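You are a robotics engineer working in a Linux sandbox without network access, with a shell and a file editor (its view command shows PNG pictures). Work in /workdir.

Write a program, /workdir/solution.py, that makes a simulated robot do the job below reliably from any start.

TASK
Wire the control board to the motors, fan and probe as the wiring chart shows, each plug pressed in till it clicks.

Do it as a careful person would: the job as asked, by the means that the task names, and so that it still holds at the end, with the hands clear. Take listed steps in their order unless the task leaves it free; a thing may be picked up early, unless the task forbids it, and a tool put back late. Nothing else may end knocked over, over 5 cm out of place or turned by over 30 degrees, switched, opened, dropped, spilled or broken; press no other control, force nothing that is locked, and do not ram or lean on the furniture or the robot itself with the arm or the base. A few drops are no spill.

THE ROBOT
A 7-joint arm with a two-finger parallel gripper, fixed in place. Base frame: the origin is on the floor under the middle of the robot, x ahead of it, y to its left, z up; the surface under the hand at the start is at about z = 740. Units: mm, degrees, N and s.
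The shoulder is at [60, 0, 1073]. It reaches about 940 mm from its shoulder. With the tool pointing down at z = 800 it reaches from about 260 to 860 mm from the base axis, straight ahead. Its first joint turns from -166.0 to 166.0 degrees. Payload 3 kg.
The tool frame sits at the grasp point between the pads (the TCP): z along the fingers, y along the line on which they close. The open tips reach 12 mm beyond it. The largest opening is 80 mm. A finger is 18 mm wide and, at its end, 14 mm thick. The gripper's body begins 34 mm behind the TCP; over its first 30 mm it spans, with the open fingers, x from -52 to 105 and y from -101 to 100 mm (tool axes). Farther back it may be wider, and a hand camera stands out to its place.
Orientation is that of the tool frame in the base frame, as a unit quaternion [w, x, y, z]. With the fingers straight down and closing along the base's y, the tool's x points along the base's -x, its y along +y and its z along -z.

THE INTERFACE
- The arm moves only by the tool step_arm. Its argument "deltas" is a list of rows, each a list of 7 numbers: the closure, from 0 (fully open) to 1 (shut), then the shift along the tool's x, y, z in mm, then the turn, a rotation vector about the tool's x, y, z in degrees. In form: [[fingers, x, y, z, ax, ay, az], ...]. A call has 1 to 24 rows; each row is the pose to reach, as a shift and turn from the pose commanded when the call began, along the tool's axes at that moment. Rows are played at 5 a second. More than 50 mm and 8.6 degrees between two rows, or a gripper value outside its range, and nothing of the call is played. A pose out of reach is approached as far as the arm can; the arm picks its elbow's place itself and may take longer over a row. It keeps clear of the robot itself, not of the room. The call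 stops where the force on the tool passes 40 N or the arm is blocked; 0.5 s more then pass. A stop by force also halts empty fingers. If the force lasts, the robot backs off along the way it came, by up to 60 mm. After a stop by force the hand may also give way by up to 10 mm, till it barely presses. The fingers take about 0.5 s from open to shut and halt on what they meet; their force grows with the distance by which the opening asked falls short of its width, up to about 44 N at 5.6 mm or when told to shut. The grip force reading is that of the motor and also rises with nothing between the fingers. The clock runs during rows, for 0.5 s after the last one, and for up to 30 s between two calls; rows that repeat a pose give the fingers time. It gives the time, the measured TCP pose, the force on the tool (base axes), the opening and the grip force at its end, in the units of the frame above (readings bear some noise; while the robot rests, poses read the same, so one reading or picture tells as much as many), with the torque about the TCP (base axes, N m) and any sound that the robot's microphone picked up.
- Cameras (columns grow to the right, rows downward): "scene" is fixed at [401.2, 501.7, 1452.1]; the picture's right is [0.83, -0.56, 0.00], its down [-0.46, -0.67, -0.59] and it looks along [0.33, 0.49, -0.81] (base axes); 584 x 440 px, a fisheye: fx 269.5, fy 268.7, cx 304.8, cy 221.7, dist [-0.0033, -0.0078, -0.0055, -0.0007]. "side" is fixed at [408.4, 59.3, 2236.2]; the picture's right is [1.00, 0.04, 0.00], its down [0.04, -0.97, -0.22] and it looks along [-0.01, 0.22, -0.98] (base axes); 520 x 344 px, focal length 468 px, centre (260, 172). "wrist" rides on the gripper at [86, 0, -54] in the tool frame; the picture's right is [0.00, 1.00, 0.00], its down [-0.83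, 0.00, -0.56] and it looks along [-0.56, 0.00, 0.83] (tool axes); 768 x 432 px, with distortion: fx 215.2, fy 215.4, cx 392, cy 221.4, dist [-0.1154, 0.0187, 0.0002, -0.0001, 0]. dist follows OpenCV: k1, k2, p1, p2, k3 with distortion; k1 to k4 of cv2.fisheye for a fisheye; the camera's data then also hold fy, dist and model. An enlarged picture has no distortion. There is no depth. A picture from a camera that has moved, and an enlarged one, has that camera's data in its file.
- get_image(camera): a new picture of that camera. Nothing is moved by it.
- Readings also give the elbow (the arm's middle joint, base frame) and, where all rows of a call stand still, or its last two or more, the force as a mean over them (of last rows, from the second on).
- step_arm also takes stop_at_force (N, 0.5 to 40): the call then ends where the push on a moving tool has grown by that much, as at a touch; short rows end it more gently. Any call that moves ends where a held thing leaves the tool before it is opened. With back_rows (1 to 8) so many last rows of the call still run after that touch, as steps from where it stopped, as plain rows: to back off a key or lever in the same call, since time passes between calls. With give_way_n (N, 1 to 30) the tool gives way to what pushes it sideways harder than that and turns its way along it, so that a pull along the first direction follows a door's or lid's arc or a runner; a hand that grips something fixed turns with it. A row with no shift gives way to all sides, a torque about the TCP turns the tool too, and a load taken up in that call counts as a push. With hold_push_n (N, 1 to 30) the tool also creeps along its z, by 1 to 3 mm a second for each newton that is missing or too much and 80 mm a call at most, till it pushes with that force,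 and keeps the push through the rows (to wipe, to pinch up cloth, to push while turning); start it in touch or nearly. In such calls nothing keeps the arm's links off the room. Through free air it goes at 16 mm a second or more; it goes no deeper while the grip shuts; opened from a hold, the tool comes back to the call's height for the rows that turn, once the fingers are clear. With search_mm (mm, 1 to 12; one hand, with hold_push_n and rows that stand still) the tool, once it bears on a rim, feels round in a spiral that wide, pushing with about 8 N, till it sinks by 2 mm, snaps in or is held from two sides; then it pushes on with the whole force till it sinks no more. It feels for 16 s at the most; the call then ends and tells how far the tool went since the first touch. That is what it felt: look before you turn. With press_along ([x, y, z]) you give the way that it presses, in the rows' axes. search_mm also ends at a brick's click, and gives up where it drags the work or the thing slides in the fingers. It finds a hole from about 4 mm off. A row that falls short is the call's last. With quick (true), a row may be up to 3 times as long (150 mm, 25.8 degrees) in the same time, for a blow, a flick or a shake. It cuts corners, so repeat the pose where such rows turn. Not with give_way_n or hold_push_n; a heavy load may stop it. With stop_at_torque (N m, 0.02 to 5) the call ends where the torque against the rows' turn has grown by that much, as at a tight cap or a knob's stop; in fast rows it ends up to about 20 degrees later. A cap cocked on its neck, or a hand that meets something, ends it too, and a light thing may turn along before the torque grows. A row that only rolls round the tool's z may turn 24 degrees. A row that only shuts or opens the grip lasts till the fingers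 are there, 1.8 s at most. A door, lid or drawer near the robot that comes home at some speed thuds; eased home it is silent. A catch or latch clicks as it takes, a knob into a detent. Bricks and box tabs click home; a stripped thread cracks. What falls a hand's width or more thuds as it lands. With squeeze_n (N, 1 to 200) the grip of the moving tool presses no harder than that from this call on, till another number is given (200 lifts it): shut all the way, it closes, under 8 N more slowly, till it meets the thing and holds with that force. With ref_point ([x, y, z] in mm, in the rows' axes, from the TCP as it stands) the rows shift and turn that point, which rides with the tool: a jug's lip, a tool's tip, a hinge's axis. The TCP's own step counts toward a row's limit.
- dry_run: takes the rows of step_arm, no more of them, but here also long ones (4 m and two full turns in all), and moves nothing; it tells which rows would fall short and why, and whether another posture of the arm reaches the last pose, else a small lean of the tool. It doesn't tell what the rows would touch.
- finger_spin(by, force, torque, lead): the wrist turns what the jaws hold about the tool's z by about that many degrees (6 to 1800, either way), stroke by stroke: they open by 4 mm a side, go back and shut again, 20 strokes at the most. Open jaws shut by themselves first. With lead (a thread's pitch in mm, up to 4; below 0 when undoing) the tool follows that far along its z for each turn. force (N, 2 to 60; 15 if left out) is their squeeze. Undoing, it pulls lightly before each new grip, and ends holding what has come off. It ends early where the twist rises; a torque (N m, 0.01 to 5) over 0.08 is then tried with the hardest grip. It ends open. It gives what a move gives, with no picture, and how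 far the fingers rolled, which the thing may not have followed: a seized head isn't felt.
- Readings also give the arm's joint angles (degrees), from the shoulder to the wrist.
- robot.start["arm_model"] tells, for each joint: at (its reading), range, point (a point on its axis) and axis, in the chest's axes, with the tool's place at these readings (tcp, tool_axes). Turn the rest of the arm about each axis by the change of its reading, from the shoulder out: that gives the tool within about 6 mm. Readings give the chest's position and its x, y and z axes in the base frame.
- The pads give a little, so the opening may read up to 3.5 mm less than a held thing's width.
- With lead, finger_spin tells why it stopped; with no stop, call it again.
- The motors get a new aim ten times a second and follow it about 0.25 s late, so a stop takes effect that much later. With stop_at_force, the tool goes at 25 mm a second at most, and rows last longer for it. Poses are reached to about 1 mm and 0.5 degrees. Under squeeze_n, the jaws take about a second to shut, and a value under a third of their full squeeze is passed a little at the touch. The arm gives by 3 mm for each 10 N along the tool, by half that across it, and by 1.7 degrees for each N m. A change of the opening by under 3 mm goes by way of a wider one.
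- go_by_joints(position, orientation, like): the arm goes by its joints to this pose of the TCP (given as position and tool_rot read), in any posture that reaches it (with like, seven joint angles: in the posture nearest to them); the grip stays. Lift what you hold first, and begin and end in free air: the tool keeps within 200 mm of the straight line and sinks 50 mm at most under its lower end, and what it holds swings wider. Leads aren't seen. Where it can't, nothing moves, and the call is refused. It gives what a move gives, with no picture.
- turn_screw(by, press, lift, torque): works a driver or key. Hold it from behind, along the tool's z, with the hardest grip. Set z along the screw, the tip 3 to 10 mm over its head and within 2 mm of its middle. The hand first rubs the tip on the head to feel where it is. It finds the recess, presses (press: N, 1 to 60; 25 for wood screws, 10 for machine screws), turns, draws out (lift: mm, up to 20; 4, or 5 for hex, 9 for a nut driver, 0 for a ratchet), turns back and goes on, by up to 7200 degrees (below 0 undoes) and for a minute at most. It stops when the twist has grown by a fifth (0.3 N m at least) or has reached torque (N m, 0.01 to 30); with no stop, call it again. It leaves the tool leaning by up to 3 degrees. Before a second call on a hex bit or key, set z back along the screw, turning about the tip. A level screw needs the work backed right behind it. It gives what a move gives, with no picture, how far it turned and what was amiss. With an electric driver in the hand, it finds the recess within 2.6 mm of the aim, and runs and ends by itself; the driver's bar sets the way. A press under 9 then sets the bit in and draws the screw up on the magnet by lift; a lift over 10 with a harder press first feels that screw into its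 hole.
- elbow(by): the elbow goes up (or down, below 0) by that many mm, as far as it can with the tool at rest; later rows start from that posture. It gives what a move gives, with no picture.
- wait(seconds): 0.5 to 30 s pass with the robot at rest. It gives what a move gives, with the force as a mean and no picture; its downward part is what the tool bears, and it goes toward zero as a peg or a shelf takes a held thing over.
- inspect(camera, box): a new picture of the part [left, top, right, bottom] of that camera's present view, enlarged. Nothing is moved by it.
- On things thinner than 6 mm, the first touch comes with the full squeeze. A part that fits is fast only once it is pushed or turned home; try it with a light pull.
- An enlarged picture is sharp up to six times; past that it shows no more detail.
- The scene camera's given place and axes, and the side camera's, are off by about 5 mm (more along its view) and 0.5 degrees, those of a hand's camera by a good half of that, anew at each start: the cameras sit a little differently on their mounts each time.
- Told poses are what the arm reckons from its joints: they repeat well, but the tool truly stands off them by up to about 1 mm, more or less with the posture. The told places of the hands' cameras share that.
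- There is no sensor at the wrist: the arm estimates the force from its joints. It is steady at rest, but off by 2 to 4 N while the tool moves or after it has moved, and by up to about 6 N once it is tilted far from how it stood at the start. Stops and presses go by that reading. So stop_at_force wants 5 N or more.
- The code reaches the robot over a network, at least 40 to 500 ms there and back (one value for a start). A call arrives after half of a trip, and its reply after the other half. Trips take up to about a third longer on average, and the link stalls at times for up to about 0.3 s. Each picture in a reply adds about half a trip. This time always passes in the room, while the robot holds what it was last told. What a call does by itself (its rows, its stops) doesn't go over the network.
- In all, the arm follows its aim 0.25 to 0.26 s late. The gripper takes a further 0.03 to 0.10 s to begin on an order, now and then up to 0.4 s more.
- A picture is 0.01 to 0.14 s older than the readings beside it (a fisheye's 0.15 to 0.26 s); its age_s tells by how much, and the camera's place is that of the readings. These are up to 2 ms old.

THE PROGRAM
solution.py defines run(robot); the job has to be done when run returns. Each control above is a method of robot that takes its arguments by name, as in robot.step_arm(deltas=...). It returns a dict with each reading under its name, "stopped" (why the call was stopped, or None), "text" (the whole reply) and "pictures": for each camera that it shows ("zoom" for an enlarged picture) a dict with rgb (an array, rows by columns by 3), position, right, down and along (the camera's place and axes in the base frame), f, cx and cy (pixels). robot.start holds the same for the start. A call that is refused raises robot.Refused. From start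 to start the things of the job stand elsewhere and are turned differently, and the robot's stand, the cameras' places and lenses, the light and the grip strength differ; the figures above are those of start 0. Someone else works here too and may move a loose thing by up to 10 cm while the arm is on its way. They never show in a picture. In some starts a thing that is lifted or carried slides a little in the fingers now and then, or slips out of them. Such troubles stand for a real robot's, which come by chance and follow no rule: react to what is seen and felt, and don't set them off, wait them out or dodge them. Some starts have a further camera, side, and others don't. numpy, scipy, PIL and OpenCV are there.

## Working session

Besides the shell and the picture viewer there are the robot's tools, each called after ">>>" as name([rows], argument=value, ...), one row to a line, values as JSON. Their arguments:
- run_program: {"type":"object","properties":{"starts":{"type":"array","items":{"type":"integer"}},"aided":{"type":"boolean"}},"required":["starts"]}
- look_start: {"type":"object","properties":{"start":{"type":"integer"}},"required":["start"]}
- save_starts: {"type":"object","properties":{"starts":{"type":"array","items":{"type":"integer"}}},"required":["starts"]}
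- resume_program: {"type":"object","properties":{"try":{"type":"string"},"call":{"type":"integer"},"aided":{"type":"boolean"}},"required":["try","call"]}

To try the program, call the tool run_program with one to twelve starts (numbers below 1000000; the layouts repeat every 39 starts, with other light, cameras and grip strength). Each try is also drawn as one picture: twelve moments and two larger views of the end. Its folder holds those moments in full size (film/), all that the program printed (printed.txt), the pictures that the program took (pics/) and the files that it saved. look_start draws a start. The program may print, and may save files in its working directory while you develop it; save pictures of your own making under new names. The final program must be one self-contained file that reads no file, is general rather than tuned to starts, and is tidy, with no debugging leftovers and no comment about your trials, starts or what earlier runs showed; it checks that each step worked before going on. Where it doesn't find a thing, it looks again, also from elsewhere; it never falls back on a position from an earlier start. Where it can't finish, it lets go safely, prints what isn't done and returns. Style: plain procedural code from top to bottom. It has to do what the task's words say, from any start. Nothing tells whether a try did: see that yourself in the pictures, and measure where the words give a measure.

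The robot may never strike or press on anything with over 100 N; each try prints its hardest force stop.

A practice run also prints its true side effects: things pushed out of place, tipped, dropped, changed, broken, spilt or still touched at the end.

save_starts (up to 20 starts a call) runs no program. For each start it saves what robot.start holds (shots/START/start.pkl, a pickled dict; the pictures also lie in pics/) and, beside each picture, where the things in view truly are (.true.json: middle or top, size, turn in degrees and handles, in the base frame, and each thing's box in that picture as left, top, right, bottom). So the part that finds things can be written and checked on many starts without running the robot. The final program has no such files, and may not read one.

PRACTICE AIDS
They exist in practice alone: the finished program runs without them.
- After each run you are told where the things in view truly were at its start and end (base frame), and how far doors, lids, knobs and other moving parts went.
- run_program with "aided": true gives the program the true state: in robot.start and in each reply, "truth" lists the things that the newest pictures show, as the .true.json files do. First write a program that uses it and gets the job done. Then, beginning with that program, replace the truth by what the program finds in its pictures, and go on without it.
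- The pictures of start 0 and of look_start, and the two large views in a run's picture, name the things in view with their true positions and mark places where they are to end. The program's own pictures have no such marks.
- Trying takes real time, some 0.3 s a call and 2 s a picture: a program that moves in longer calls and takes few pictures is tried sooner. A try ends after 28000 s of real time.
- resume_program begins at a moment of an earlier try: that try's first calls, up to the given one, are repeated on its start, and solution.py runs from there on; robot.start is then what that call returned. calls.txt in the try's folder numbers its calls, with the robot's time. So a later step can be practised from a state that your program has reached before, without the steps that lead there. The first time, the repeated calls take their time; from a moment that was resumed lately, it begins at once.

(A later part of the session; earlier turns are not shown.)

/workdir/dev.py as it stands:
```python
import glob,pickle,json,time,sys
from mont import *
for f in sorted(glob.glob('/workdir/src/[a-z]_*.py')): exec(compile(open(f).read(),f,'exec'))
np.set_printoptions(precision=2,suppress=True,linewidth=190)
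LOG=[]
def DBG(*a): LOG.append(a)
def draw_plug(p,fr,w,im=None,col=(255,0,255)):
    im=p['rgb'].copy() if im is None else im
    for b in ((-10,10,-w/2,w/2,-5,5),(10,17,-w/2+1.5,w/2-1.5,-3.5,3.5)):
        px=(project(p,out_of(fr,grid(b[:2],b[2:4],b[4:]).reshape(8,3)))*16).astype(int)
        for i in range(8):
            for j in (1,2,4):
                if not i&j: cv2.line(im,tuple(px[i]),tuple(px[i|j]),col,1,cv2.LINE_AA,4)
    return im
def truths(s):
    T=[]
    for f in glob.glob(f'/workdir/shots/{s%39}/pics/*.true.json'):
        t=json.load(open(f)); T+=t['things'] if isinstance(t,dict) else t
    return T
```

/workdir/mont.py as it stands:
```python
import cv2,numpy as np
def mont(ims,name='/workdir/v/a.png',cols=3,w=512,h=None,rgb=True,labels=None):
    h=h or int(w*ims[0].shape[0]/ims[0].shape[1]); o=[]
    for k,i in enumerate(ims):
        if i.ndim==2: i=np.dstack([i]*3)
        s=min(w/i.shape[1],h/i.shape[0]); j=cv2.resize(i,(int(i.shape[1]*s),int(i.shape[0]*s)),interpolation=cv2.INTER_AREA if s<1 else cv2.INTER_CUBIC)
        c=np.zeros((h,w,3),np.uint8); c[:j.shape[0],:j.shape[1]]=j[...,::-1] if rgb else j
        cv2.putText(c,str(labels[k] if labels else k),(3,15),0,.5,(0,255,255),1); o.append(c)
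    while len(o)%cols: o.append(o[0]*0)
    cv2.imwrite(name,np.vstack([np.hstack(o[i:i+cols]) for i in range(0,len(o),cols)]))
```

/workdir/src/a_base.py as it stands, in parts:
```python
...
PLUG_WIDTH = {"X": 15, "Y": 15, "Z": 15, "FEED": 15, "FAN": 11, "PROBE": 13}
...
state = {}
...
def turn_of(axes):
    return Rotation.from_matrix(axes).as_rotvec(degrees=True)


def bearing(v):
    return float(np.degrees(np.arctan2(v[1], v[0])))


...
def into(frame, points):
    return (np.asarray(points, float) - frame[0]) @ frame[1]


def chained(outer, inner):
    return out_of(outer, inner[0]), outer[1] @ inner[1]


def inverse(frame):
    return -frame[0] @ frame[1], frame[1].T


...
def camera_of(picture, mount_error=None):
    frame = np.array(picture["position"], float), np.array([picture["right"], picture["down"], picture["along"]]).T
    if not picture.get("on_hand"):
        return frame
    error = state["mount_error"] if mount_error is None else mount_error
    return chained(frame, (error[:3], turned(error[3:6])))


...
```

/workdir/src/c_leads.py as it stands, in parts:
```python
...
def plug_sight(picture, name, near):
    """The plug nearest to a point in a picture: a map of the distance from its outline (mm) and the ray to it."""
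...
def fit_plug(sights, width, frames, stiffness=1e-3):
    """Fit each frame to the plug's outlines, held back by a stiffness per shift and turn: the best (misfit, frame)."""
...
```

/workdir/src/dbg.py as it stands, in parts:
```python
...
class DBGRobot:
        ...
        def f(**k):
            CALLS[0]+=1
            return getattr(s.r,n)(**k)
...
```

>>> run_program(starts=[2,5,13,29])

```text
start 2: the program ran to its end; ended at 571 s after 408 calls; force stops 0; side effects: none; picture: runs/009_start2/film.png
truly, at the start (base frame, mm): yellow lead middle [602.0, 165.0, 742.0]; yellow plug middle [542.0, 290.0, 745.0], turned 26.0 degrees; yellow plug middle [662.0, 40.0, 745.0], turned -154.0 degrees; green lead middle [75.0, 559.0, 742.0]; green plug middle [-5.0, 672.0, 745.0], turned 36.0 degrees; green plug middle [159.0, 449.0, 745.0], turned -144.0 degrees; blue lead middle [297.0, 566.0, 742.0]; blue plug middle [173.0, 628.0, 745.0], turned 65.0 degrees; blue plug middle [424.0, 509.0, 745.0], turned -115.0 degrees; purple lead middle [480.0, 175.0, 742.0]; purple plug middle [365.0, 253.0, 745.0], turned 56.0 degrees; purple plug middle [595.0, 98.0, 745.0], turned -124.0 degrees; red lead middle [660.0, 312.0, 742.0]; red plug middle [563.0, 410.0, 745.0], turned 44.0 degrees; red plug middle [755.0, 211.0, 745.0], turned -136.0 degrees; orange lead middle [275.0, 705.0, 742.0]
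truly, at the end (base frame, mm): yellow lead middle [364.0, 452.0, 769.0]; yellow plug middle [451.0, 545.0, 776.0], turned -45.0 degrees; yellow plug middle [255.0, 384.0, 748.0], turned 121.0 degrees; green lead middle [357.0, 479.0, 768.0]; green plug middle [299.0, 371.0, 750.0], turned 147.0 degrees; green plug middle [401.0, 596.0, 776.0], turned -46.0 degrees; blue lead middle [436.0, 384.0, 770.0]; blue plug middle [553.0, 443.0, 776.0], turned -45.0 degrees; blue plug middle [326.0, 364.0, 752.0], turned 91.0 degrees; purple lead middle [425.0, 449.0, 789.0]; purple plug middle [405.0, 404.0, 771.0], turned 72.0 degrees; purple plug middle [502.0, 494.0, 776.0], turned -46.0 degrees; red lead middle [286.0, 535.0, 753.0]; red plug middle [241.0, 409.0, 747.0], turned 160.0 degrees; red plug middle [350.0, 647.0, 776.0], turned -45.0 degrees; orange lead middle [491.0, 343.0, 756.0]
FEED rail True
FEED board False
X rail True
X board it found no way there; nothing moved
Y rail True
Y board it found no way there; nothing moved
Z rail True
Z board False
FAN rail True
FAN board it found no way there; nothing moved
PROBE rail True
PROBE board False

start 5: the program crashed; ended at 564 s after 404 calls; force stops 0; side effects: none; picture: runs/009_start5/film.png
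truly, at the start (base frame, mm): yellow lead middle [349.0, -298.0, 742.0]; yellow plug middle [335.0, -160.0, 745.0], turned 6.0 degrees; yellow plug middle [363.0, -435.0, 745.0], turned -174.0 degrees; green lead middle [373.0, 237.0, 743.0]; green plug middle [412.0, 369.0, 745.0], turned -13.0 degrees; green plug middle [340.0, 103.0, 745.0], turned 169.0 degrees; blue lead middle [392.0, 238.0, 742.0]; blue plug middle [352.0, 371.0, 745.0], turned 13.0 degrees; blue plug middle [431.0, 106.0, 745.0], turned -170.0 degrees; purple lead middle [467.0, -329.0, 743.0]; purple plug middle [505.0, -196.0, 745.0], turned -15.0 degrees; purple plug middle [431.0, -463.0, 745.0], turned 166.0 degrees; red lead middle [450.0, -354.0, 742.0]; red plug middle [410.0, -223.0, 745.0], turned 9.0 degrees; red plug middle [491.0, -486.0, 745.0], turned -167.0 degrees; orange lead middle [545.0, 147.0, 742.0]
truly, at the end (base frame, mm): yellow lead middle [495.0, 14.0, 762.0]; yellow plug middle [455.0, 132.0, 745.0], turned -7.0 degrees; yellow plug middle [604.0, -34.0, 776.0], turned -90.0 degrees; green lead middle [500.0, 102.0, 749.0]; green plug middle [605.0, 38.0, 776.0], turned -91.0 degrees; green plug middle [434.0, 219.0, 745.0], turned 15.0 degrees; blue lead middle [513.0, -132.0, 784.0]; blue plug middle [605.0, -178.0, 776.0], turned -90.0 degrees; blue plug middle [491.0, -85.0, 775.0], turned 90.0 degrees; purple lead middle [521.0, -95.0, 792.0]; purple plug middle [491.0, -116.0, 775.0], turned 92.0 degrees; purple plug middle [605.0, -106.0, 776.0], turned -91.0 degrees; red lead middle [514.0, 43.0, 796.0]; red plug middle [604.0, 110.0, 776.0], turned -89.0 degrees; red plug middle [451.0, -12.0, 775.0], turned 90.0 degrees; orange lead middle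 [536.0, -160.0, 809.0]
FEED rail True
FEED board True
X rail True
X board no plug lies free
Y rail True
Y board no plug shows where it was expected
Z rail True
Z board True
FAN rail True
FAN board True
PROBE rail False
PROBE board True
Traceback (most recent call last):
  File "solution.py", line 925, in run
    overview(robot)
    ~~~~~~~~^^^^^^^
  File "solution.py", line 550, in overview
    go_look(robot, out_of(board, [x, y, level]), ahead(), -24, 400)
    ~~~~~~~^^^^^^^^^^^^^^^^^^^^^^^^^^^^^^^^^^^^^^^^^^^^^^^^^^^^^^^^
  File "solution.py", line 301, in go_look
    swing(robot, pose, plan[0])
    ~~~~~^^^^^^^^^^^^^^^^^^^^^^
  File "solution.py", line 261, in swing
    swing(robot, halfway, found[0], stray, splits - 1)
    ~~~~~^^^^^^^^^^^^^^^^^^^^^^^^^^^^^^^^^^^^^^^^^^^^^
  File "solution.py", line 261, in swing
    swing(robot, halfway, found[0], stray, splits - 1)
    ~~~~~^^^^^^^^^^^^^^^^^^^^^^^^^^^^^^^^^^^^^^^^^^^^^
  File "solution.py", line 261, in swing
    swing(robot, halfway, found[0], stray, splits - 1)
    ~~~~~^^^^^^^^^^^^^^^^^^^^^^^^^^^^^^^^^^^^^^^^^^^^^
  File "solution.py", line 265, in swing
    note(robot.go_by_joints(position=pose[0].tolist(), orientation=orientation.tolist(), like=posture.tolist()))
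         ~~~~~~~~~~~~~~~~~~^^^^^^^^^^^^^^^^^^^^^^^^^^^^^^^^^^^^^^^^^^^^^^^^^^^^^^^^^^^^^^^^^^^^^^^^^^^^^^^^^^^^
  File "solution.py", line 328, in f
    return getattr(s.r,n)(**k)
           ~~~~~~~~~~~~~~^^^^^
Refused: it found no way there; nothing moved

start 13: the program crashed; ended at 326 s after 213 calls; force stops 0; side effects: none; picture: runs/009_start13/film.png
truly, at the start (base frame, mm): yellow lead middle [636.0, 86.0, 743.0]; yellow plug middle [510.0, 144.0, 745.0], turned 69.0 degrees; yellow plug middle [760.0, 25.0, 745.0], turned -116.0 degrees; green lead middle [152.0, 478.0, 742.0]; green plug middle [66.0, 587.0, 745.0], turned 39.0 degrees; green plug middle [242.0, 373.0, 745.0], turned -141.0 degrees; blue lead middle [202.0, 450.0, 742.0]; blue plug middle [125.0, 565.0, 745.0], turned 35.0 degrees; blue plug middle [284.0, 338.0, 745.0], turned -145.0 degrees; purple lead middle [583.0, 95.0, 742.0]; purple plug middle [486.0, 194.0, 745.0], turned 49.0 degrees; purple plug middle [679.0, -5.0, 745.0], turned -135.0 degrees; red lead middle [659.0, 189.0, 742.0]; red plug middle [590.0, 309.0, 745.0], turned 29.0 degrees; red plug middle [725.0, 67.0, 745.0], turned -151.0 degrees; orange lead middle [364.0, 560.0, 742.0]
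truly, at the end (base frame, mm): yellow lead middle [367.0, 405.0, 758.0]; yellow plug middle [488.0, 439.0, 776.0], turned -45.0 degrees; yellow plug middle [235.0, 435.0, 745.0], turned 65.0 degrees; green lead middle [427.0, 392.0, 791.0]; green plug middle [437.0, 490.0, 776.0], turned -45.0 degrees; green plug middle [422.0, 343.0, 775.0], turned 135.0 degrees; blue lead middle [203.0, 451.0, 742.0]; blue plug middle [125.0, 565.0, 745.0], turned 35.0 degrees; blue plug middle [284.0, 338.0, 745.0], turned -146.0 degrees; purple lead middle [466.0, 339.0, 788.0]; purple plug middle [539.0, 388.0, 776.0], turned -45.0 degrees; purple plug middle [464.0, 301.0, 776.0], turned 135.0 degrees; red lead middle [659.0, 189.0, 742.0]; red plug middle [590.0, 309.0, 745.0], turned 29.0 degrees; red plug middle [725.0, 67.0, 745.0], turned -151.0 degrees; orange lead middle [364.0, 560.0, 742.0]
FEED rail True
FEED board True
X rail True
X board no plug lies free
Y rail True
Y board True
Z rail it found no way there; nothing moved
FAN rail it found no way there; nothing moved
PROBE rail it found no way there; nothing moved
Traceback (most recent call last):
  File "solution.py", line 925, in run
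    overview(robot)
    ~~~~~~~~^^^^^^^
  File "solution.py", line 550, in overview
    go_look(robot, out_of(board, [x, y, level]), ahead(), -24, 400)
    ~~~~~~~^^^^^^^^^^^^^^^^^^^^^^^^^^^^^^^^^^^^^^^^^^^^^^^^^^^^^^^^
  File "solution.py", line 301, in go_look
    swing(robot, pose, plan[0])
    ~~~~~^^^^^^^^^^^^^^^^^^^^^^
  File "solution.py", line 261, in swing
    swing(robot, halfway, found[0], stray, splits - 1)
    ~~~~~^^^^^^^^^^^^^^^^^^^^^^^^^^^^^^^^^^^^^^^^^^^^^
  File "solution.py", line 261, in swing
    swing(robot, halfway, found[0], stray, splits - 1)
    ~~~~~^^^^^^^^^^^^^^^^^^^^^^^^^^^^^^^^^^^^^^^^^^^^^
  File "solution.py", line 265, in swing
    note(robot.go_by_joints(position=pose[0].tolist(), orientation=orientation.tolist(), like=posture.tolist()))
         ~~~~~~~~~~~~~~~~~~^^^^^^^^^^^^^^^^^^^^^^^^^^^^^^^^^^^^^^^^^^^^^^^^^^^^^^^^^^^^^^^^^^^^^^^^^^^^^^^^^^^^
  File "solution.py", line 328, in f
    return getattr(s.r,n)(**k)
           ~~~~~~~~~~~~~~^^^^^
Refused: it found no way there; nothing moved

start 29: the program ran to its end; ended at 506 s after 333 calls; force stops 0; side effects: none; picture: runs/009_start29/film.png
truly, at the start (base frame, mm): yellow lead middle [645.0, 212.0, 742.0]; yellow plug middle [559.0, 321.0, 745.0], turned 40.0 degrees; yellow plug middle [731.0, 104.0, 745.0], turned -141.0 degrees; green lead middle [192.0, 707.0, 742.0]; green plug middle [109.0, 818.0, 745.0], turned 38.0 degrees; green plug middle [278.0, 599.0, 745.0], turned -142.0 degrees; blue lead middle [252.0, 673.0, 742.0]; blue plug middle [182.0, 793.0, 745.0], turned 31.0 degrees; blue plug middle [326.0, 556.0, 745.0], turned -149.0 degrees; purple lead middle [597.0, 275.0, 743.0]; purple plug middle [464.0, 308.0, 745.0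], turned 72.0 degrees; purple plug middle [734.0, 270.0, 745.0], turned -84.0 degrees; red lead middle [728.0, 351.0, 742.0]; red plug middle [605.0, 415.0, 745.0], turned 62.0 degrees; red plug middle [849.0, 284.0, 745.0], turned -118.0 degrees; orange lead middle [399.0, 696.0, 742.0]
truly, at the end (base frame, mm): yellow lead middle [640.0, 223.0, 742.0]; yellow plug middle [554.0, 331.0, 745.0], turned 39.0 degrees; yellow plug middle [724.0, 113.0, 745.0], turned -143.0 degrees; green lead middle [181.0, 717.0, 742.0]; green plug middle [102.0, 831.0, 745.0], turned 38.0 degrees; green plug middle [259.0, 603.0, 745.0], turned -147.0 degrees; blue lead middle [615.0, 385.0, 748.0]; blue plug middle [674.0, 260.0, 747.0], turned -65.0 degrees; blue plug middle [593.0, 514.0, 747.0], turned -99.0 degrees; purple lead middle [484.0, 556.0, 821.0]; purple plug middle [498.0, 644.0, 753.0], turned 51.0 degrees; purple plug middle [499.0, 478.0, 775.0], turned 135.0 degrees; red lead middle [372.0, 602.0, 755.0]; red plug middle [366.0, 472.0, 748.0], turned 174.0 degrees; red plug middle [420.0, 718.0, 776.0], turned -45.0 degrees; orange lead middle [532.0, 507.0, 827.0]
FEED rail False
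FEED board True
X rail a place is out of reach
Y rail a place is out of reach
Z rail False
Z board the plug is not squarely between the fingers
FAN rail True
FAN board False
PROBE rail False
PROBE board True
```

```bash
cd /workdir; for s in 2 29; do grep -E "PICK|gripped|hold|press|plug |EXTRA|STOP" runs/009_start$s/dbg.txt | sed 's/array//g; s/  */ /g' | awk '/press/{n++; if(n==1||/snap/)print; else last=$0; next} {if(last)print last; last=""; n=0; print}' | grep -v "'heard': 'snap'" | cut -c1-110 | head -42; echo; done
```

```text
[19 26.1] PICK FEED rail [(([ 114.9, -154.6, -23.1]), 103), (([ 380.8, -102.3, -23.1]), -81)] [([ 0.8, 25. , 2
[23 32.7] plug 0.12 [ 377.8 -100.4 -23.1] -78.34
[25 34.5] plug 0.29 [ 377.6 -100.3 -23.6] -78.43
[28 39.5] gripped 25 [-0.6 0.6 -0.1]
[29 39.5] hold 0.1 [-1. -0.7 -0.5] [-0. 2.2 -0.2]
[38 55.2] hold 0.1 [-1.3 1. -1. ] [ 0. 2.2 -0.2]
[41 59.0] press [-4.1 -0.2 -0.5] [-9.3 -0.7 -0.4] 
[42 60.1] press [-1.5 -0.2 -0.6] [-10. -0.5 1.4] snap
[52 71.7] PICK FEED board [(([ 39.3, 122.1, -23.1]), -1), (([ 172.8, -111.3, -23.1]), -130)] [([ 7.8, 42. , 24
[55 76.1] plug 0.36 [ 171.2 -109.4 -23.1] -130.13
[57 78.2] plug 0.28 [ 171.2 -109.2 -23.5] -129.54
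[60 83.7] gripped 45 [-0.2 0.1 -0.7]
[61 83.7] hold 0.18 [-1.3 -1.2 -0.2] [-0.1 4. 0.1]
[70 97.0] hold 0.08 [-0. -0.9 -1.8] [-0. 1.5 0. ]
[73 100.8] press [-7.2 -0.4 0.2] [-18.5 1.1 -0.3] 
[74 101.9] press [-7. -0.4 0.2] [-27.2 2.2 -0.1] 
[86 114.1] PICK X rail [(([213.3, -5.4, -23.1]), 69), (([468.8, -94.9, -23.1]), -107)] [([ 0.6, 25. , 24. ]), 
[90 120.0] plug 0.1 [211.4 -3.7 -23.1] 70.19
[92 122.0] plug 0.17 [211.9 -3.3 -24.4] 70.41
[95 127.0] gripped 25 [0.1 0.3 0.8]
[96 127.0] hold 0.14 [-0.7 1.1 1.6] [ 0. 2.5 -0. ]
[105 145.7] hold 0.13 [-2.4 0.8 1.3] [0.1 2.8 0.2]
[107 148.7] press [-4.2 0.3 -1.6] [-5.2 -0.4 -0.9] 
[108 149.8] press [-2.2 -0.2 -1.7] [-9.3 -1.9 0.3] 
[109 150.8] press [ 0.1 -0.2 -1.7] [-7.3 -0.5 -0.2] snap
[120 163.9] PICK X board [(([-39.2, 122.5, -23.1]), -1), (([-200.5, -83. , -23.1]), 117)] [([ 6.6, 42. , 24. ]
[123 168.6] plug 0.21 [-199.4 -82.1 -23.1] 117.21
[125 170.6] plug 0.18 [-199.6 -81.3 -25.1] 116.8
[128 175.6] gripped 45 [ 0.1 -0.1 0.2]
[129 175.6] hold 0.14 [-0.5 0.1 1.1] [0. 2.1 0.3]
[148 205.0] PICK Y rail [(([-446.3, -120.8, -23.1]), 85), (([-179.1, -161.6, -23.1]), -101)] [([ 0.8, 25. , 24
[151 209.4] plug 0.12 [-178.2 -160.7 -23.1] -98.66
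[153 211.2] plug 0.18 [-178.3 -160.7 -23.1] -98.18
[156 216.1] gripped 25 [-0.5 -0.5 0.2]
[157 216.1] hold 0.1 [-0.6 -1.2 -0.2] [-0. 2.1 -0.4]
[164 228.1] hold 0.12 [-1.1 0.5 -0.9] [ 0. 1.6 -0.3]
[167 231.9] press [-4.1 -0.4 -0.5] [-8.5 -0.6 -0.8] 
[168 233.0] press [-0.7 0.1 -0.4] [-7.8 0.2 -1.7] snap
[179 246.2] PICK Y board [(([-117.3, 122.9, -23.1]), -1), (([-215.1, -117.5, -23.1]), 128)] [([ 3.1, 45. , 24.
[182 250.9] plug 0.24 [-213.5 -116.2 -23.1] 128.83
[184 253.0] plug 0.22 [-213.7 -115.8 -24.2] 128.75
[187 258.3] gripped 45 [ 0. 0.4 -0.5]

[21 34.1] PICK FEED rail [(([356. , 16.4, -23.3]), -42), (([ 144.2, -143. , -23.3]), 120)] [([ 0.6, 25. , 24. 
[24 40.2] plug 0.09 [ 143.2 -143.1 -23.3] 117.03
[26 42.3] plug 0.12 [ 143.2 -143.5 -22.6] 117.3
[29 47.4] gripped 25 [-0.2 0.2 -1. ]
[30 47.4] hold 0.11 [-0.1 -1.4 -0.4] [-0. 2.2 0.2]
[35 59.5] . [ 57.1 85.2 138.8] F [-0.1 -0.5 -0.5] w 14.1 [ 96 63 -64 96 88 49 119] EXTRA {'out of reach, appro
[36 60.5] . [ 57.5 85.2 137.7] F [ 0. -0.4 1. ] w 14.1 [ 97 66 -66 95 90 51 119] EXTRA {'out of reach, approac
[37 60.5] hold 0.1 [ 1.1 0.1 -1.7] [-0. 3.1 0.5]
[38 62.3] . [ 57.8 85.3 136.5] F [-0.6 0.5 2.1] w 14.1 [ 97 66 -66 95 90 51 119] EXTRA {'out of reach, approac
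[39 63.4] . [ 57.9 85.3 135.4] F [0.1 0.7 0.3] w 14.1 [ 97 66 -66 95 90 50 119] EXTRA {'out of reach, approach
[40 65.0] . [ 57.7 89.6 135.2] F [-0.7 -0.8 0.1] w 14.1 [ 96 66 -65 94 90 51 119] EXTRA {'out of reach, approa
[40 65.0] press [-15.6 -21.7 90.1] [-1.6 -0.5 -0.2] 
[46 74.6] press [ -7.2 -22.5 89.1] [-0.4 0.5 -0.4] 
[51 81.7] . [ 62.6 72.5 201.9] F [ 0.1 -0.4 0.2] w 23.1 [102 65 -76 100 90 59 119] EXTRA {'out of reach, appro
[52 83.3] . [ 62.5 72.5 206. ] F [-1.3 -0.1 0.3] w 79.5 [102 63 -75 100 89 57 119] EXTRA {'out of reach, appro
[57 89.2] PICK FEED board [(([ 5.6, 104.2, -23.3]), 47), (([236.2, -25.7, -23.3]), -104)] [([ 2.4, 45. , 24. ]
[60 95.0] plug 0.22 [236. -25.5 -23.3] -105.07
[62 97.6] plug 0.26 [235.9 -25.1 -24.4] -104.64
[65 103.5] gripped 45 [ 0.3 -0.1 0.5]
[66 103.5] hold 0.08 [-0.3 1.4 2.1] [-0. -0. -0.3]
[76 119.8] hold 0.07 [-0.3 -0.3 -0.9] [0. 0.3 0.1]
[79 124.4] press [-4.2 0.4 0. ] [-7.2 -3.4 0.4] 
[80 125.7] press [-1.7 0.4 0. ] [-8.8 -2. -0.4] 
[81 126.7] press [0.4 0.5 0.2] [-9.5 -1.3 1.3] snap
[94 142.8] PICK X rail [(([203.2, -68.9, -23.3]), 85), (([465.7, -99.2, -23.3]), -96)] [([ 0.5, 25. , 24. ]), 
[97 149.0] plug 0.08 [201.8 -68.7 -23.3] 84.02
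[99 151.4] plug 0.11 [201.4 -69.1 -22.3] 84.51
[102 157.2] gripped 25 [-0.5 -0.8 0.7]
[103 157.2] hold 0.13 [-0.1 -1.3 0.3] [ 0. 2.7 -0.5]
[112 169.7] PICK Y rail [(([-472.7, -35.5, -23.3]), 85)] [([ 1.3, 25. , 24. ]), ([ 6.3, 15. , 24. ]), ([ 3., 3
[115 175.8] plug 0.11 [-468.1 -36. -23.3] 82.49
[117 178.2] plug 0.15 [-468.2 -36.2 -22.9] 82.53
[120 183.9] gripped 25 [-0.6 -0.2 -0.7]
[121 183.9] hold 0.09 [-0.8 -1. -0.8] [0. 3.2 0.4]
[131 198.4] PICK Z rail [(([-400.8, -2.6, -23.3]), 78), (([-137.8, -66.9, -23.3]), -106)] [([ 1.1, 25. , 24. ]
[134 204.1] plug 0.11 [-135.8 -66.9 -23.3] -103.7
[136 206.4] plug 0.18 [-136. -66.7 -23.7] -103.39
[139 212.3] gripped 25 [0.3 0.3 0.5]
[140 212.3] hold 0.09 [-0.7 1.6 0.8] [0. 2.4 0.2]
[147 230.0] . [124.1 87.1 133.2] F [ 0. -0.1 0. ] w 14.1 [ 87 60 -58 94 83 46 119] EXTRA {'out of reach, appro
[148 231.1] . [123.7 87.8 128.9] F [0.6 0.5 1.1] w 14.1 [ 90 66 -64 94 90 50 119] EXTRA {'out of reach, approa
[149 231.1] hold 0.11 [ 0.8 0.5 -0.2] [-0. 2.5 0.7]
```

```bash
cd /workdir && cat > sv.py <<'E'
import sys,glob
from mont import *
fs=[f for a in sys.argv[3:] for f in sorted(glob.glob(a))]
mont([cv2.imread(f) for f in fs],cols=int(sys.argv[1]),w=int(sys.argv[2]),rgb=False,labels=[f.split('/')[-1][:-4] for f in fs])
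E
python sv.py 4 480 'runs/009_start13/s*.jpg'
```

```text
(no output)
```

View /workdir/v/a.png

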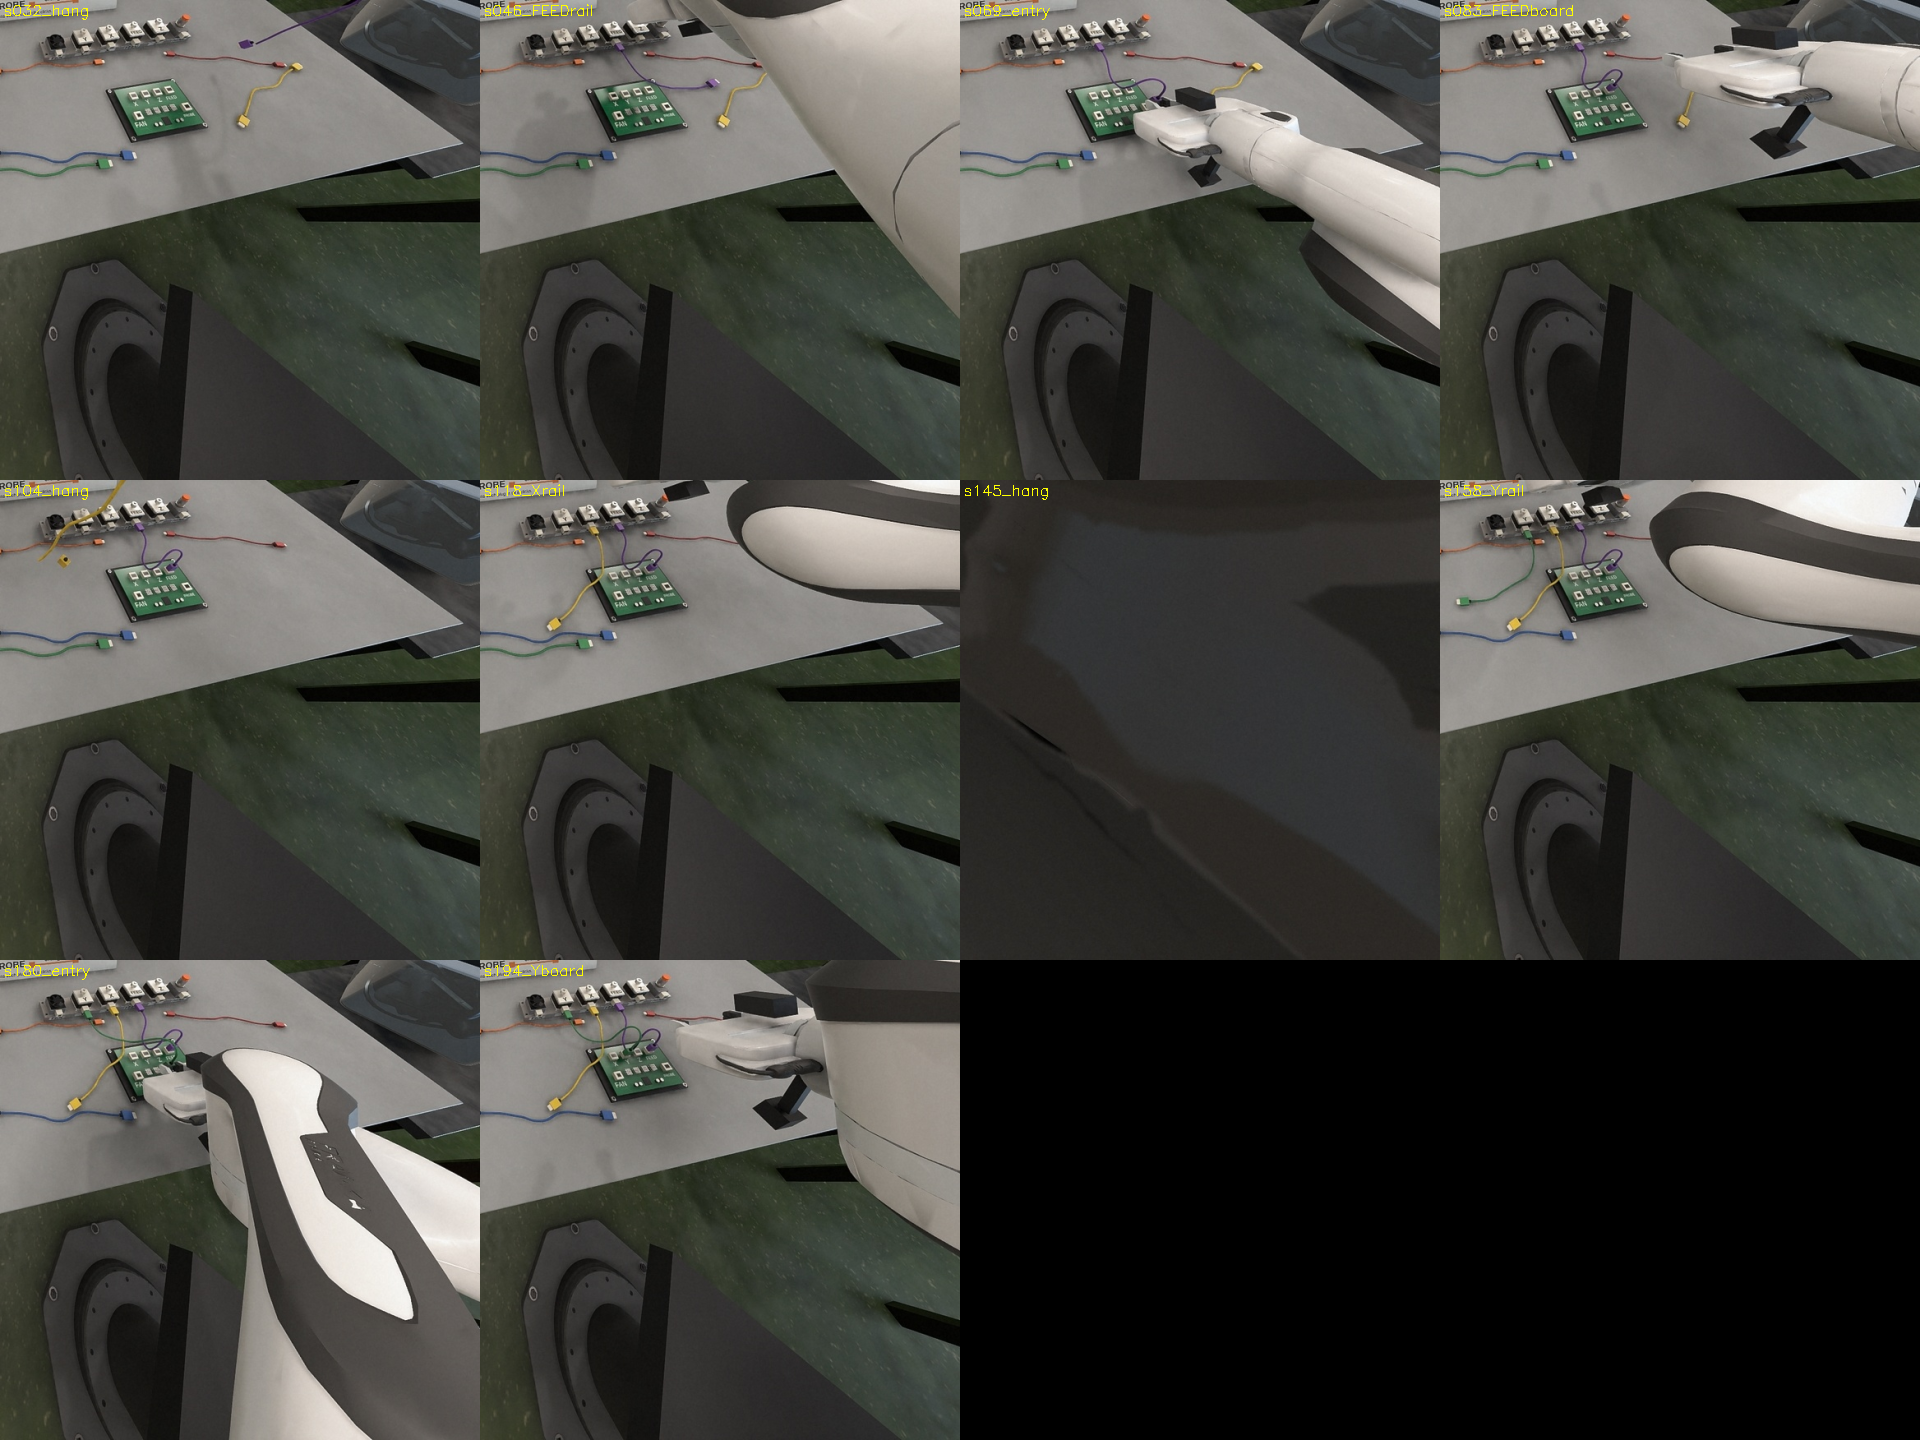

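```bash
cd /workdir && cat > lg.sh <<'E'
# lg.sh run from to
awk -v a=$2 -v b=$3 '{n=substr($1,2)+0; if(n>=a&&n<=b)print}' runs/$1/dbg.txt | grep -v " park " | sed 's/array//g; s/  */ /g; s/\[ /[/g; s/ \]/]/g' | cut -c1-${4:-130}
E
sh lg.sh 009_start13 189 213; echo; sh lg.sh 009_start2 128 140; echo;  sh lg.sh 009_start2 62 74; echo; sh lg.sh 009_start29 29 35; for s in 2 5 13 29; do grep -E "PICK|hold|press" runs/009_start$s/dbg.txt | awk '/PICK/{if(p)print t,h,p; p=""; t=$1" "$4" "$5} /hold/{$1=$2="";h=$0} /press/{$1=$2="";p=$0} END{print t,h,p}' | sed 's/  */ /g; s/\[ /[/g; s/ \]/]/g'; done
```

```text
[189 298.4] . [-15.7 -12.1 44.8] F [0.5 2.7 2.] w 17.4 [130 72 -64 144 154 47 -91]
[191 300.7] . [-14. -39.9 72.] F [0.2 1.9 0.5] w 17.4 [136 68 -68 151 152 47 -92]
[192 302.8] . [-16.1 -40.4 193.6] F [0.8 1.1 1.3] w 17.4 [148 46 -92 154 129 32 -93]
[193 304.7] . [-15.4 -40.7 242.9] F [-0.9 1.3 1.2] w 80.1 [158 41 -104 154 117 27 -87]
[194 304.7] STATE
[196 307.4] . [-15.4 -40.7 243.] F [2.1 1.2 2.3] w 23.1 [158 41 -104 154 117 27 -86]
[198 309.5] . [-14.9 -53.7 256.9] F [0.7 2.3 1.4] w 23.1 [164 44 -109 157 113 28 -82] EXTRA {'out of reach, approached as far as t
[199 310.6] . [-15.5 -53.7 257.2] F [0.4 1.7 2.5] w 23.1 [164 44 -109 157 113 28 -82] EXTRA {'out of reach, approached as far as t
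[200 312.2] . [-15.5 -53.7 257.2] F [0.5 1.2 2.8] w 80.1 [164 44 -109 157 113 28 -82] EXTRA {'out of reach, approached as far as t
[200 312.2] STATE
[202 314.3] . [-15.5 -53.7 257.1] F [0.5 0.9 2.9] w 18.7 [164 44 -109 157 113 28 -82]
[204 316.1] . [-15.5 -53.7 257.1] F [0.9 1. 3.1] w 18.7 [164 44 -109 157 113 28 -82] EXTRA {'out of reach, approached as far as th
[205 317.2] . [-15.5 -53.7 257.1] F [1.3 1.1 2.9] w 18.7 [164 44 -109 157 113 28 -82] EXTRA {'out of reach, approached as far as t
[206 318.9] . [-15.5 -53.7 257.1] F [0.8 1.3 2.6] w 79.3 [164 44 -109 157 113 28 -82] EXTRA {'out of reach, approached as far as t
[206 318.9] STATE
[208 321.0] . [-15.5 -53.7 257.1] F [0.9 1.4 2.4] w 21.1 [164 44 -109 157 113 28 -82]
[210 322.9] . [-15.5 -53.7 257.2] F [1.4 1.3 1.4] w 21.1 [164 44 -109 157 113 28 -82] EXTRA {'out of reach, approached as far as t
[211 323.9] . [-15.5 -53.7 257.2] F [1.2 1.7 1.7] w 21.1 [164 44 -109 157 113 28 -82] EXTRA {'out of reach, approached as far as t
[212 325.6] . [-15.5 -53.7 257.2] F [1.1 1.9 1.4] w 79.8 [164 44 -109 157 113 28 -82] EXTRA {'out of reach, approached as far as t

[128 175.6] . [-193.9 -78.3 15.3] F [-0.5 -1.8 1.5] w 14.0 [58 39 7 117 58 50 33]
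[128 175.6] gripped 45 [0.1 -0.1 0.2]
[129 175.6] hold 0.14 [-0.5 0.1 1.1] [0. 2.1 0.3]
[130 177.8] . [-171.1 -51.8 74.4] F [-1.7 -0.4 -3.4] w 14.0 [56 32 5 116 53 56 38]
[131 179.4] . [-139.7 -52.2 84.8] F [-0.9 0.1 -1.7] w 14.0 [79 25 -15 125 51 43 25]
[132 181.1] . [-108.2 -52.8 88.3] F [0.4 -0.5 -0.3] w 14.0 [106 26 -37 133 60 26 5]
[133 182.5] . [-92.7 -53. 86.7] F [-0.5 -1.6 0.5] w 14.0 [117 31 -46 135 77 19 -15]
[134 184.0] . [-76.4 -53.8 85.4] F [0.1 -1. 0.5] w 14.0 [130 41 -55 135 104 18 -40]
[135 185.5] . [-60.9 -53.9 81.] F [0.7 -1.3 -0.4] w 14.0 [141 58 -64 136 126 26 -57]
[137 186.8] . [-60.9 -53.9 80.8] F [1.3 -1. 0.1] w 17.0 [141 58 -64 136 126 26 -57]
[139 188.8] . [-59.7 -76.8 113.1] F [1.4 -1.1 -0.6] w 17.0 [143 46 -66 140 124 18 -62]
[140 191.7] . [-60.9 -77.3 234.3] F [2.3 -2.2 0.8] w 17.0 [107 5 -32 133 130 -18 -96]

[62 85.9] . [148.2 -75.9 74.9] F [-1.9 0.3 -1.1] w 14.0 [53 30 -7 119 -31 67 -27]
[63 87.7] . [122. -69. 84.5] F [-1.4 0.1 0.5] w 14.0 [29 22 15 130 -35 49 -11]
[64 89.4] . [96.9 -63.8 88.] F [1.1 -1.3 1.3] w 14.0 [0 21 40 139 -53 28 14]
[65 91.7] . [70.9 -57.5 85.4] F [2.2 -0.9 0.9] w 14.0 [-15 30 50 139 -105 18 70]
[66 93.2] . [58.1 -54.4 81.2] F [1.7 -1.4 -1.5] w 14.0 [-28 44 62 140 -131 29 91]
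[67 94.5] . [45. -52.1 76.8] F [1.8 -2.3 -0.4] w 14.0 [-34 58 67 144 -150 42 103]
[69 97.0] . [44.6 -10.3 55.1] F [1.2 -2.4 -0.7] w 14.0 [-29 66 64 136 -148 43 97]
[70 97.0] hold 0.08 [-0. -0.9 -1.8] [-0. 1.5 0.]
[71 98.3] . [45.6 -10.3 54.3] F [1.9 -1.6 -0.2] w 14.0 [-30 66 64 136 -150 43 97]
[72 99.3] . [44.4 -10.6 54.4] F [2.5 -2.3 -0.3] w 14.0 [-29 66 64 136 -149 43 97]
[73 100.8] . [44.6 -10.3 52.] F [3.5 -2.9 18.2] w 14.0 [-29 66 64 136 -150 43 97]
[73 100.8] press [-7.2 -0.4 0.2] [-18.5 1.1 -0.3] 
[74 101.9] . [44.6 -10.4 51.8] F [4.1 -3.8 26.9] w 14.0 [-29 66 64 136 -151 43 98]
[74 101.9] press [-7. -0.4 0.2] [-27.2 2.2 -0.1] 

[29 47.4] . [147.8 -141.3 15.1] F [-1.1 -0.9 1.7] w 14.1 [40 35 -8 119 33 48 24]
[29 47.4] gripped 25 [-0.2 0.2 -1.]
[30 47.4] hold 0.11 [-0.1 -1.4 -0.4] [-0. 2.2 0.2]
[31 50.3] . [147.8 -141.7 85.1] F [-0.5 0.1 0.9] w 14.1 [41 26 -9 121 29 54 29]
[32 52.2] . [250.9 -49.5 321.1] F [0.8 0.8 1.9] w 14.1 [32 18 -6 94 9 75 41]
[33 54.4] . [214. 7.3 334.5] F [0. -1. 1.3] w 14.1 [28 19 -1 95 28 64 90]
[35 59.5] . [57.1 85.2 138.8] F [-0.1 -0.5 -0.5] w 14.1 [96 63 -64 96 88 49 119] EXTRA {'out of reach, approached as far as the ar
[19 FEED rail hold 0.1 [-1.3 1. -1.] [0. 2.2 -0.2] press [-1.5 -0.2 -0.6] [-10. -0.5 1.4] snap
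[52 FEED board hold 0.08 [-0. -0.9 -1.8] [-0. 1.5 0.] press [-7. -0.4 0.2] [-27.2 2.2 -0.1]
[86 X rail hold 0.13 [-2.4 0.8 1.3] [0.1 2.8 0.2] press [0.1 -0.2 -1.7] [-7.3 -0.5 -0.2] snap
[148 Y rail hold 0.12 [-1.1 0.5 -0.9] [0. 1.6 -0.3] press [-0.7 0.1 -0.4] [-7.8 0.2 -1.7] snap
[208 Z rail hold 0.11 [-2.5 0.8 -0.1] [0. 2.4 0.2] press [0.8 -0.6 -0.3] [-9.6 -0.2 -1.6] snap
[242 Z board hold 0.1 [-0.5 -1.6 -0.9] [0. 1.4 0.1] press [-7.6 -0.8 -1.] [-25.3 -0.8 -3.6]
[278 FAN rail hold 0.14 [-3.2 -0. -7.1] [0. 8. -0.8] press [-0.7 -0.5 0.4] [-9.9 -3.7 2.3] snap
[338 PROBE rail hold 0.19 [-2.4 0.5 -0.1] [0.3 -3.8 0.8] press [2.5 -0.5 -1.3] [-12.2 0.7 -0.2] snap
[373 PROBE board hold 0.27 [-0.4 -0.7 -1.] [-0. 1.9 0.2] press [-6.8 -0.3 -0.] [-23.6 1.7 -1.1]
[22 FEED rail hold 0.16 [-3. -0.9 -1.7] [-0. 4.3 0.5] press [2.7 0.8 0.4] [-9.4 1.4 0.6] snap
[57 FEED board hold 0.09 [-1.1 1.1 -0.7] [-0. 3.5 0.1] press [1.2 -1.3 -0.3] [-9.5 1.3 -1.2] snap
[95 X rail hold 0.14 [-1. -1.7 0.6] [-0.1 3.1 -0.3] press [0.8 1.3 -0.3] [-7.8 2.2 0.8] snap
[140 Y rail hold 0.16 [-1.8 -1.2 -4.6] [0.1 7.5 -0.4] press [-1.1 1.7 -0.1] [-9.6 2.2 0.] snap
[189 Z rail hold 0.13 [1.3 -1. 0.1] [-0. 3. 0.] press [-1.6 1. -0.4] [-8.5 1.8 1.5] snap
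[228 Z board hold 0.12 [-1.5 1.1 -1.1] [0. 5.8 -0.1] press [0.7 -1.2 0.] [-7.6 -0.3 -1.3] snap
[265 FAN rail hold 0.13 [1.4 -1.3 0.9] [-0. 1.7 -0.4] press [-1. 1. -0.2] [-8.1 0.3 1.] snap
[302 FAN board hold 0.1 [1.2 1.1 -0.3] [-0. -0.8 -0.3] press [-1. -1.1 -0.6] [-8.4 -2.7 -2.2] snap
[339 PROBE rail hold 0.12 [1.3 -0.9 1.3] [0. 2.7 0.6] press [-6.4 -1.5 -1.5] [-23.7 1.9 3.1]
[372 PROBE board hold 0.1 [-1.3 1.2 0.7] [0.1 2.6 0.1] press [0.5 -1. 0.1] [-8. -0.1 -1.6] snap
[19 FEED rail hold 0.09 [1.6 -0.7 0.1] [0. 2.7 0.3] press [-1.6 0.4 -0.4] [-10. 3.1 1.] snap
[51 FEED board hold 0.07 [-1. 0.5 -2.2] [0. 2.4 0.2] press [0.5 -0. 0.5] [-9.7 -1.8 1.1] snap
[89 X rail hold 0.12 [2.1 -1.1 1.8] [0. 2.6 -0.3] press [-1.5 0.8 -0.7] [-11.6 2.3 -1.7] snap
[130 Y rail hold 0.1 [0.3 -1.5 -0.9] [0. 2.8 -0.9] press [-0.9 1.1 -0.8] [-7.8 -0.2 -2.3] snap
[162 Y board hold 0.13 [0.1 0.3 -3.] [0. 1.5 -0.5] press [0.6 -0.7 1.2] [-11.4 -2.6 3.8] snap
[21 FEED rail hold 0.1 [1.1 0.1 -1.7] [-0. 3.1 0.5] press [-7.2 -22.5 89.1] [-0.4 0.5 -0.4]
[57 FEED board hold 0.07 [-0.3 -0.3 -0.9] [0. 0.3 0.1] press [0.4 0.5 0.2] [-9.5 -1.3 1.3] snap
[131 Z rail hold 0.11 [0.8 0.5 -0.2] [-0. 2.5 0.7] press [-7.1 -14.3 80.9] [0.6 1.1 -0.2]
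[186 FAN rail hold 0.1 [1.1 0.2 1.5] [0. 1.8 0.2] press [-1.8 -0.2 -1.2] [-8.6 -2.8 1.3] snap
[219 FAN board hold 0.09 [0.2 0.1 -2.4] [0. -0.2 -0.1] press [-6.5 0.7 0.7] [-24.2 -0.4 1.]
[257 PROBE rail hold 0.12 [0.4 0.2 -0.9] [-0. 3.5 0.6] press [-3.8 -8. 70.7] [0.1 -0.1 0.1]
[296 PROBE board hold 0.08 [-0.4 -0.1 -0.5] [0. 0.4 0.2] press [0.2 -0.1 0.7] [-8.1 1. 1.6] snap
```

```bash
cd /workdir && cat >> dev.py <<'E'
def kept(run,pat='k*'):
    o=[]
    for f in sorted(glob.glob(f'/workdir/runs/{run}/{pat}.pkl')):
        tag,p,more=pickle.load(open(f,'rb')); p['rgb']=cv2.imdecode(p['rgb'],1); p['file']=f.split('/')[-1][:-4]; o.append((p,*more))
    return o
def load_state(run,k=0):
    state.update(pickle.load(open(sorted(glob.glob(f'/workdir/runs/{run}/state*.pkl'))[k],'rb')))
E
cat > t1.py <<'E'
exec(open('dev.py').read())
for r in ('009_start5','009_start2'):
  load_state(r); print(state['mount_error'],state['mount'][0])
  for p,name,e in kept(r,'k*hold')[:12]:
    c=chained(inverse(p['tool']),camera_of(dict(p,on_hand=False)))
    m,f=fit_plug([plug_sight(p,name,e[0])],PLUG_WIDTH[name],[e],np.array([1e-4, 1e-2, 1e-4, 1e3, 1e-3, 0.1]))
    print(p['file'],c[0],turn_of(state['mount'][1].T@c[1]),'world',p['tool'][1]@(c[0]-state['mount'][0]),round(bearing(-p['tool'][1][:,0])),'plug in cam',into(camera_of(p),f[0]),round(p['f']),round(p['cx']),round(p['cy']))
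E
python t1.py
```

```text
[ 1.   -1.12  1.42 -0.19  0.21 -0.08] [ 86.2  -0.9 -54.6]
k031_hold [ 87.59  -0.41 -53.83] [-0.08  0.19  0.01] world [-0.86 -1.42 -0.11] 76 plug in cam [ -1.52  36.23 103.15] 1239 372 -160
k039_hold [ 86.22   0.96 -54.44] [-0.28  0.04  0.06] world [ 0.08 -1.86 -0.14] 180 plug in cam [ -2.36  43.27 118.17] 1239 378 -160
k067_hold [ 86.78   0.3  -53.81] [-0.03  0.1  -0.  ] world [-0.89 -1.25 -0.15] 106 plug in cam [ -1.45  39.1  103.82] 1229 372 -198
k077_hold [ 86.34  -0.93 -54.25] [-0.1  -0.04 -0.05] world [ 0.15 -0.03 -0.35] 0 plug in cam [ -1.46  39.73 105.45] 1229 378 -198
k105_hold [ 87.82   0.2  -54.12] [-0.17  0.05 -0.08] world [-0.91 -1.78  0.26] 96 plug in cam [-1.23 35.33 99.03] 1237 378 -171
k114_hold [ 86.22   1.54 -53.96] [-0.28  0.05  0.08] world [ 0.29 -2.44 -0.57] -180 plug in cam [-1.28 34.64 97.69] 1237 378 -164
k150_hold [ 85.64   0.42 -54.86] [-0.19 -0.15  0.  ] world [ 1.16 -0.89  0.  ] -102 plug in cam [ -1.3   34.07 104.74] 1239 372 -160
k158_hold [ 85.97   1.22 -54.62] [-0.19 -0.    0.06] world [-0.21 -2.12 -0.07] -180 plug in cam [ -1.5  37.7 110.9] 1239 378 -160
k201_hold [ 85.33  -0.47 -54.87] [-0.17 -0.07  0.14] world [ 0.64 -0.77 -0.13] -76 plug in cam [ -1.41  34.1  102.42] 1237 378 -171
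k213_hold [ 86.39   1.07 -54.48] [-0.21  0.04  0.04] world [ 0.21 -1.97 -0.04] 180 plug in cam [ -1.51  35.01 105.  ] 1237 378 -164
k238_hold [ 87.31   0.41 -53.56] [-0.14  0.08 -0.03] world [-0.91 -1.79  0.05] 104 plug in cam [ -1.39  39.06 103.91] 1229 372 -192
k248_hold [ 86.27  -1.04 -54.54] [ 0.06 -0.06 -0.07] world [-0.01 -0.14 -0.09] 0 plug in cam [ -1.47  39.49 104.69] 1229 378 -192
[-3.31  0.21 -3.14  0.44 -0.4   0.09] [ 87.4   0.6 -54.3]
k029_hold [ 85.47   0.52 -54.86] [-0.04  0.04  0.04] world [-1.61  1.17 -0.31] 146 plug in cam [  4.31  34.31 106.76] 1237 390 -171
k038_hold [ 85.63  -1.35 -54.91] [-0.09  0.07  0.03] world [-2.69  0.08 -0.18] -136 plug in cam [  4.44  34.73 107.83] 1234 396 -176
k061_hold [ 86.41   1.04 -54.95] [0.07 0.11 0.04] world [-0.54  1.12 -0.24] 95 plug in cam [  4.19  37.94 107.96] 1229 396 -198
k070_hold [ 86.69   0.77 -54.78] [-0.12  0.04  0.1 ] world [0.   0.24 0.84] 45 plug in cam [  4.25  37.06 110.22] 1229 396 -198
k096_hold [ 86.77  -0.97 -54.37] [ 0.   -0.03 -0.01] world [-1.16 -1.22 -0.2 ] -65 plug in cam [  4.09  36.08 106.04] 1237 396 -171
k105_hold [ 85.42  -1.08 -54.82] [-0.13 -0.04 -0.01] world [-2.62 -0.22 -0.37] -135 plug in cam [  4.45  36.1  106.42] 1237 396 -171
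k129_hold [ 87.26   0.   -53.62] [-0.01 -0.    0.09] world [-0.55 -0.44 -0.58] -18 plug in cam [  4.32  39.01 107.21] 1229 396 -198
k157_hold [ 85.83   0.84 -54.8 ] [-0.08  0.1   0.07] world [-1.17  1.16 -0.21] 127 plug in cam [  4.39  34.31 106.79] 1237 396 -171
k164_hold [ 85.72  -0.98 -54.77] [-0.15  0.03  0.05] world [-2.33 -0.1  -0.29] -135 plug in cam [  4.56  35.1  108.94] 1234 396 -176
k188_hold [ 87.01   0.05 -53.78] [-0.    0.05  0.05] world [-0.15 -0.54 -0.64] -6 plug in cam [  4.39  39.04 109.01] 1229 396 -198
k217_hold [ 87.22  -0.26 -54.14] [ 0.03 -0.01 -0.05] world [-0.29 -0.82 -0.21] -26 plug in cam [  4.15  36.52 106.75] 1234 390 -176
k226_hold [ 85.77  -0.79 -54.67] [-0.11  0.04  0.  ] world [-2.13 -0.18 -0.37] -135 plug in cam [  4.19  36.66 107.42] 1234 396 -176
```

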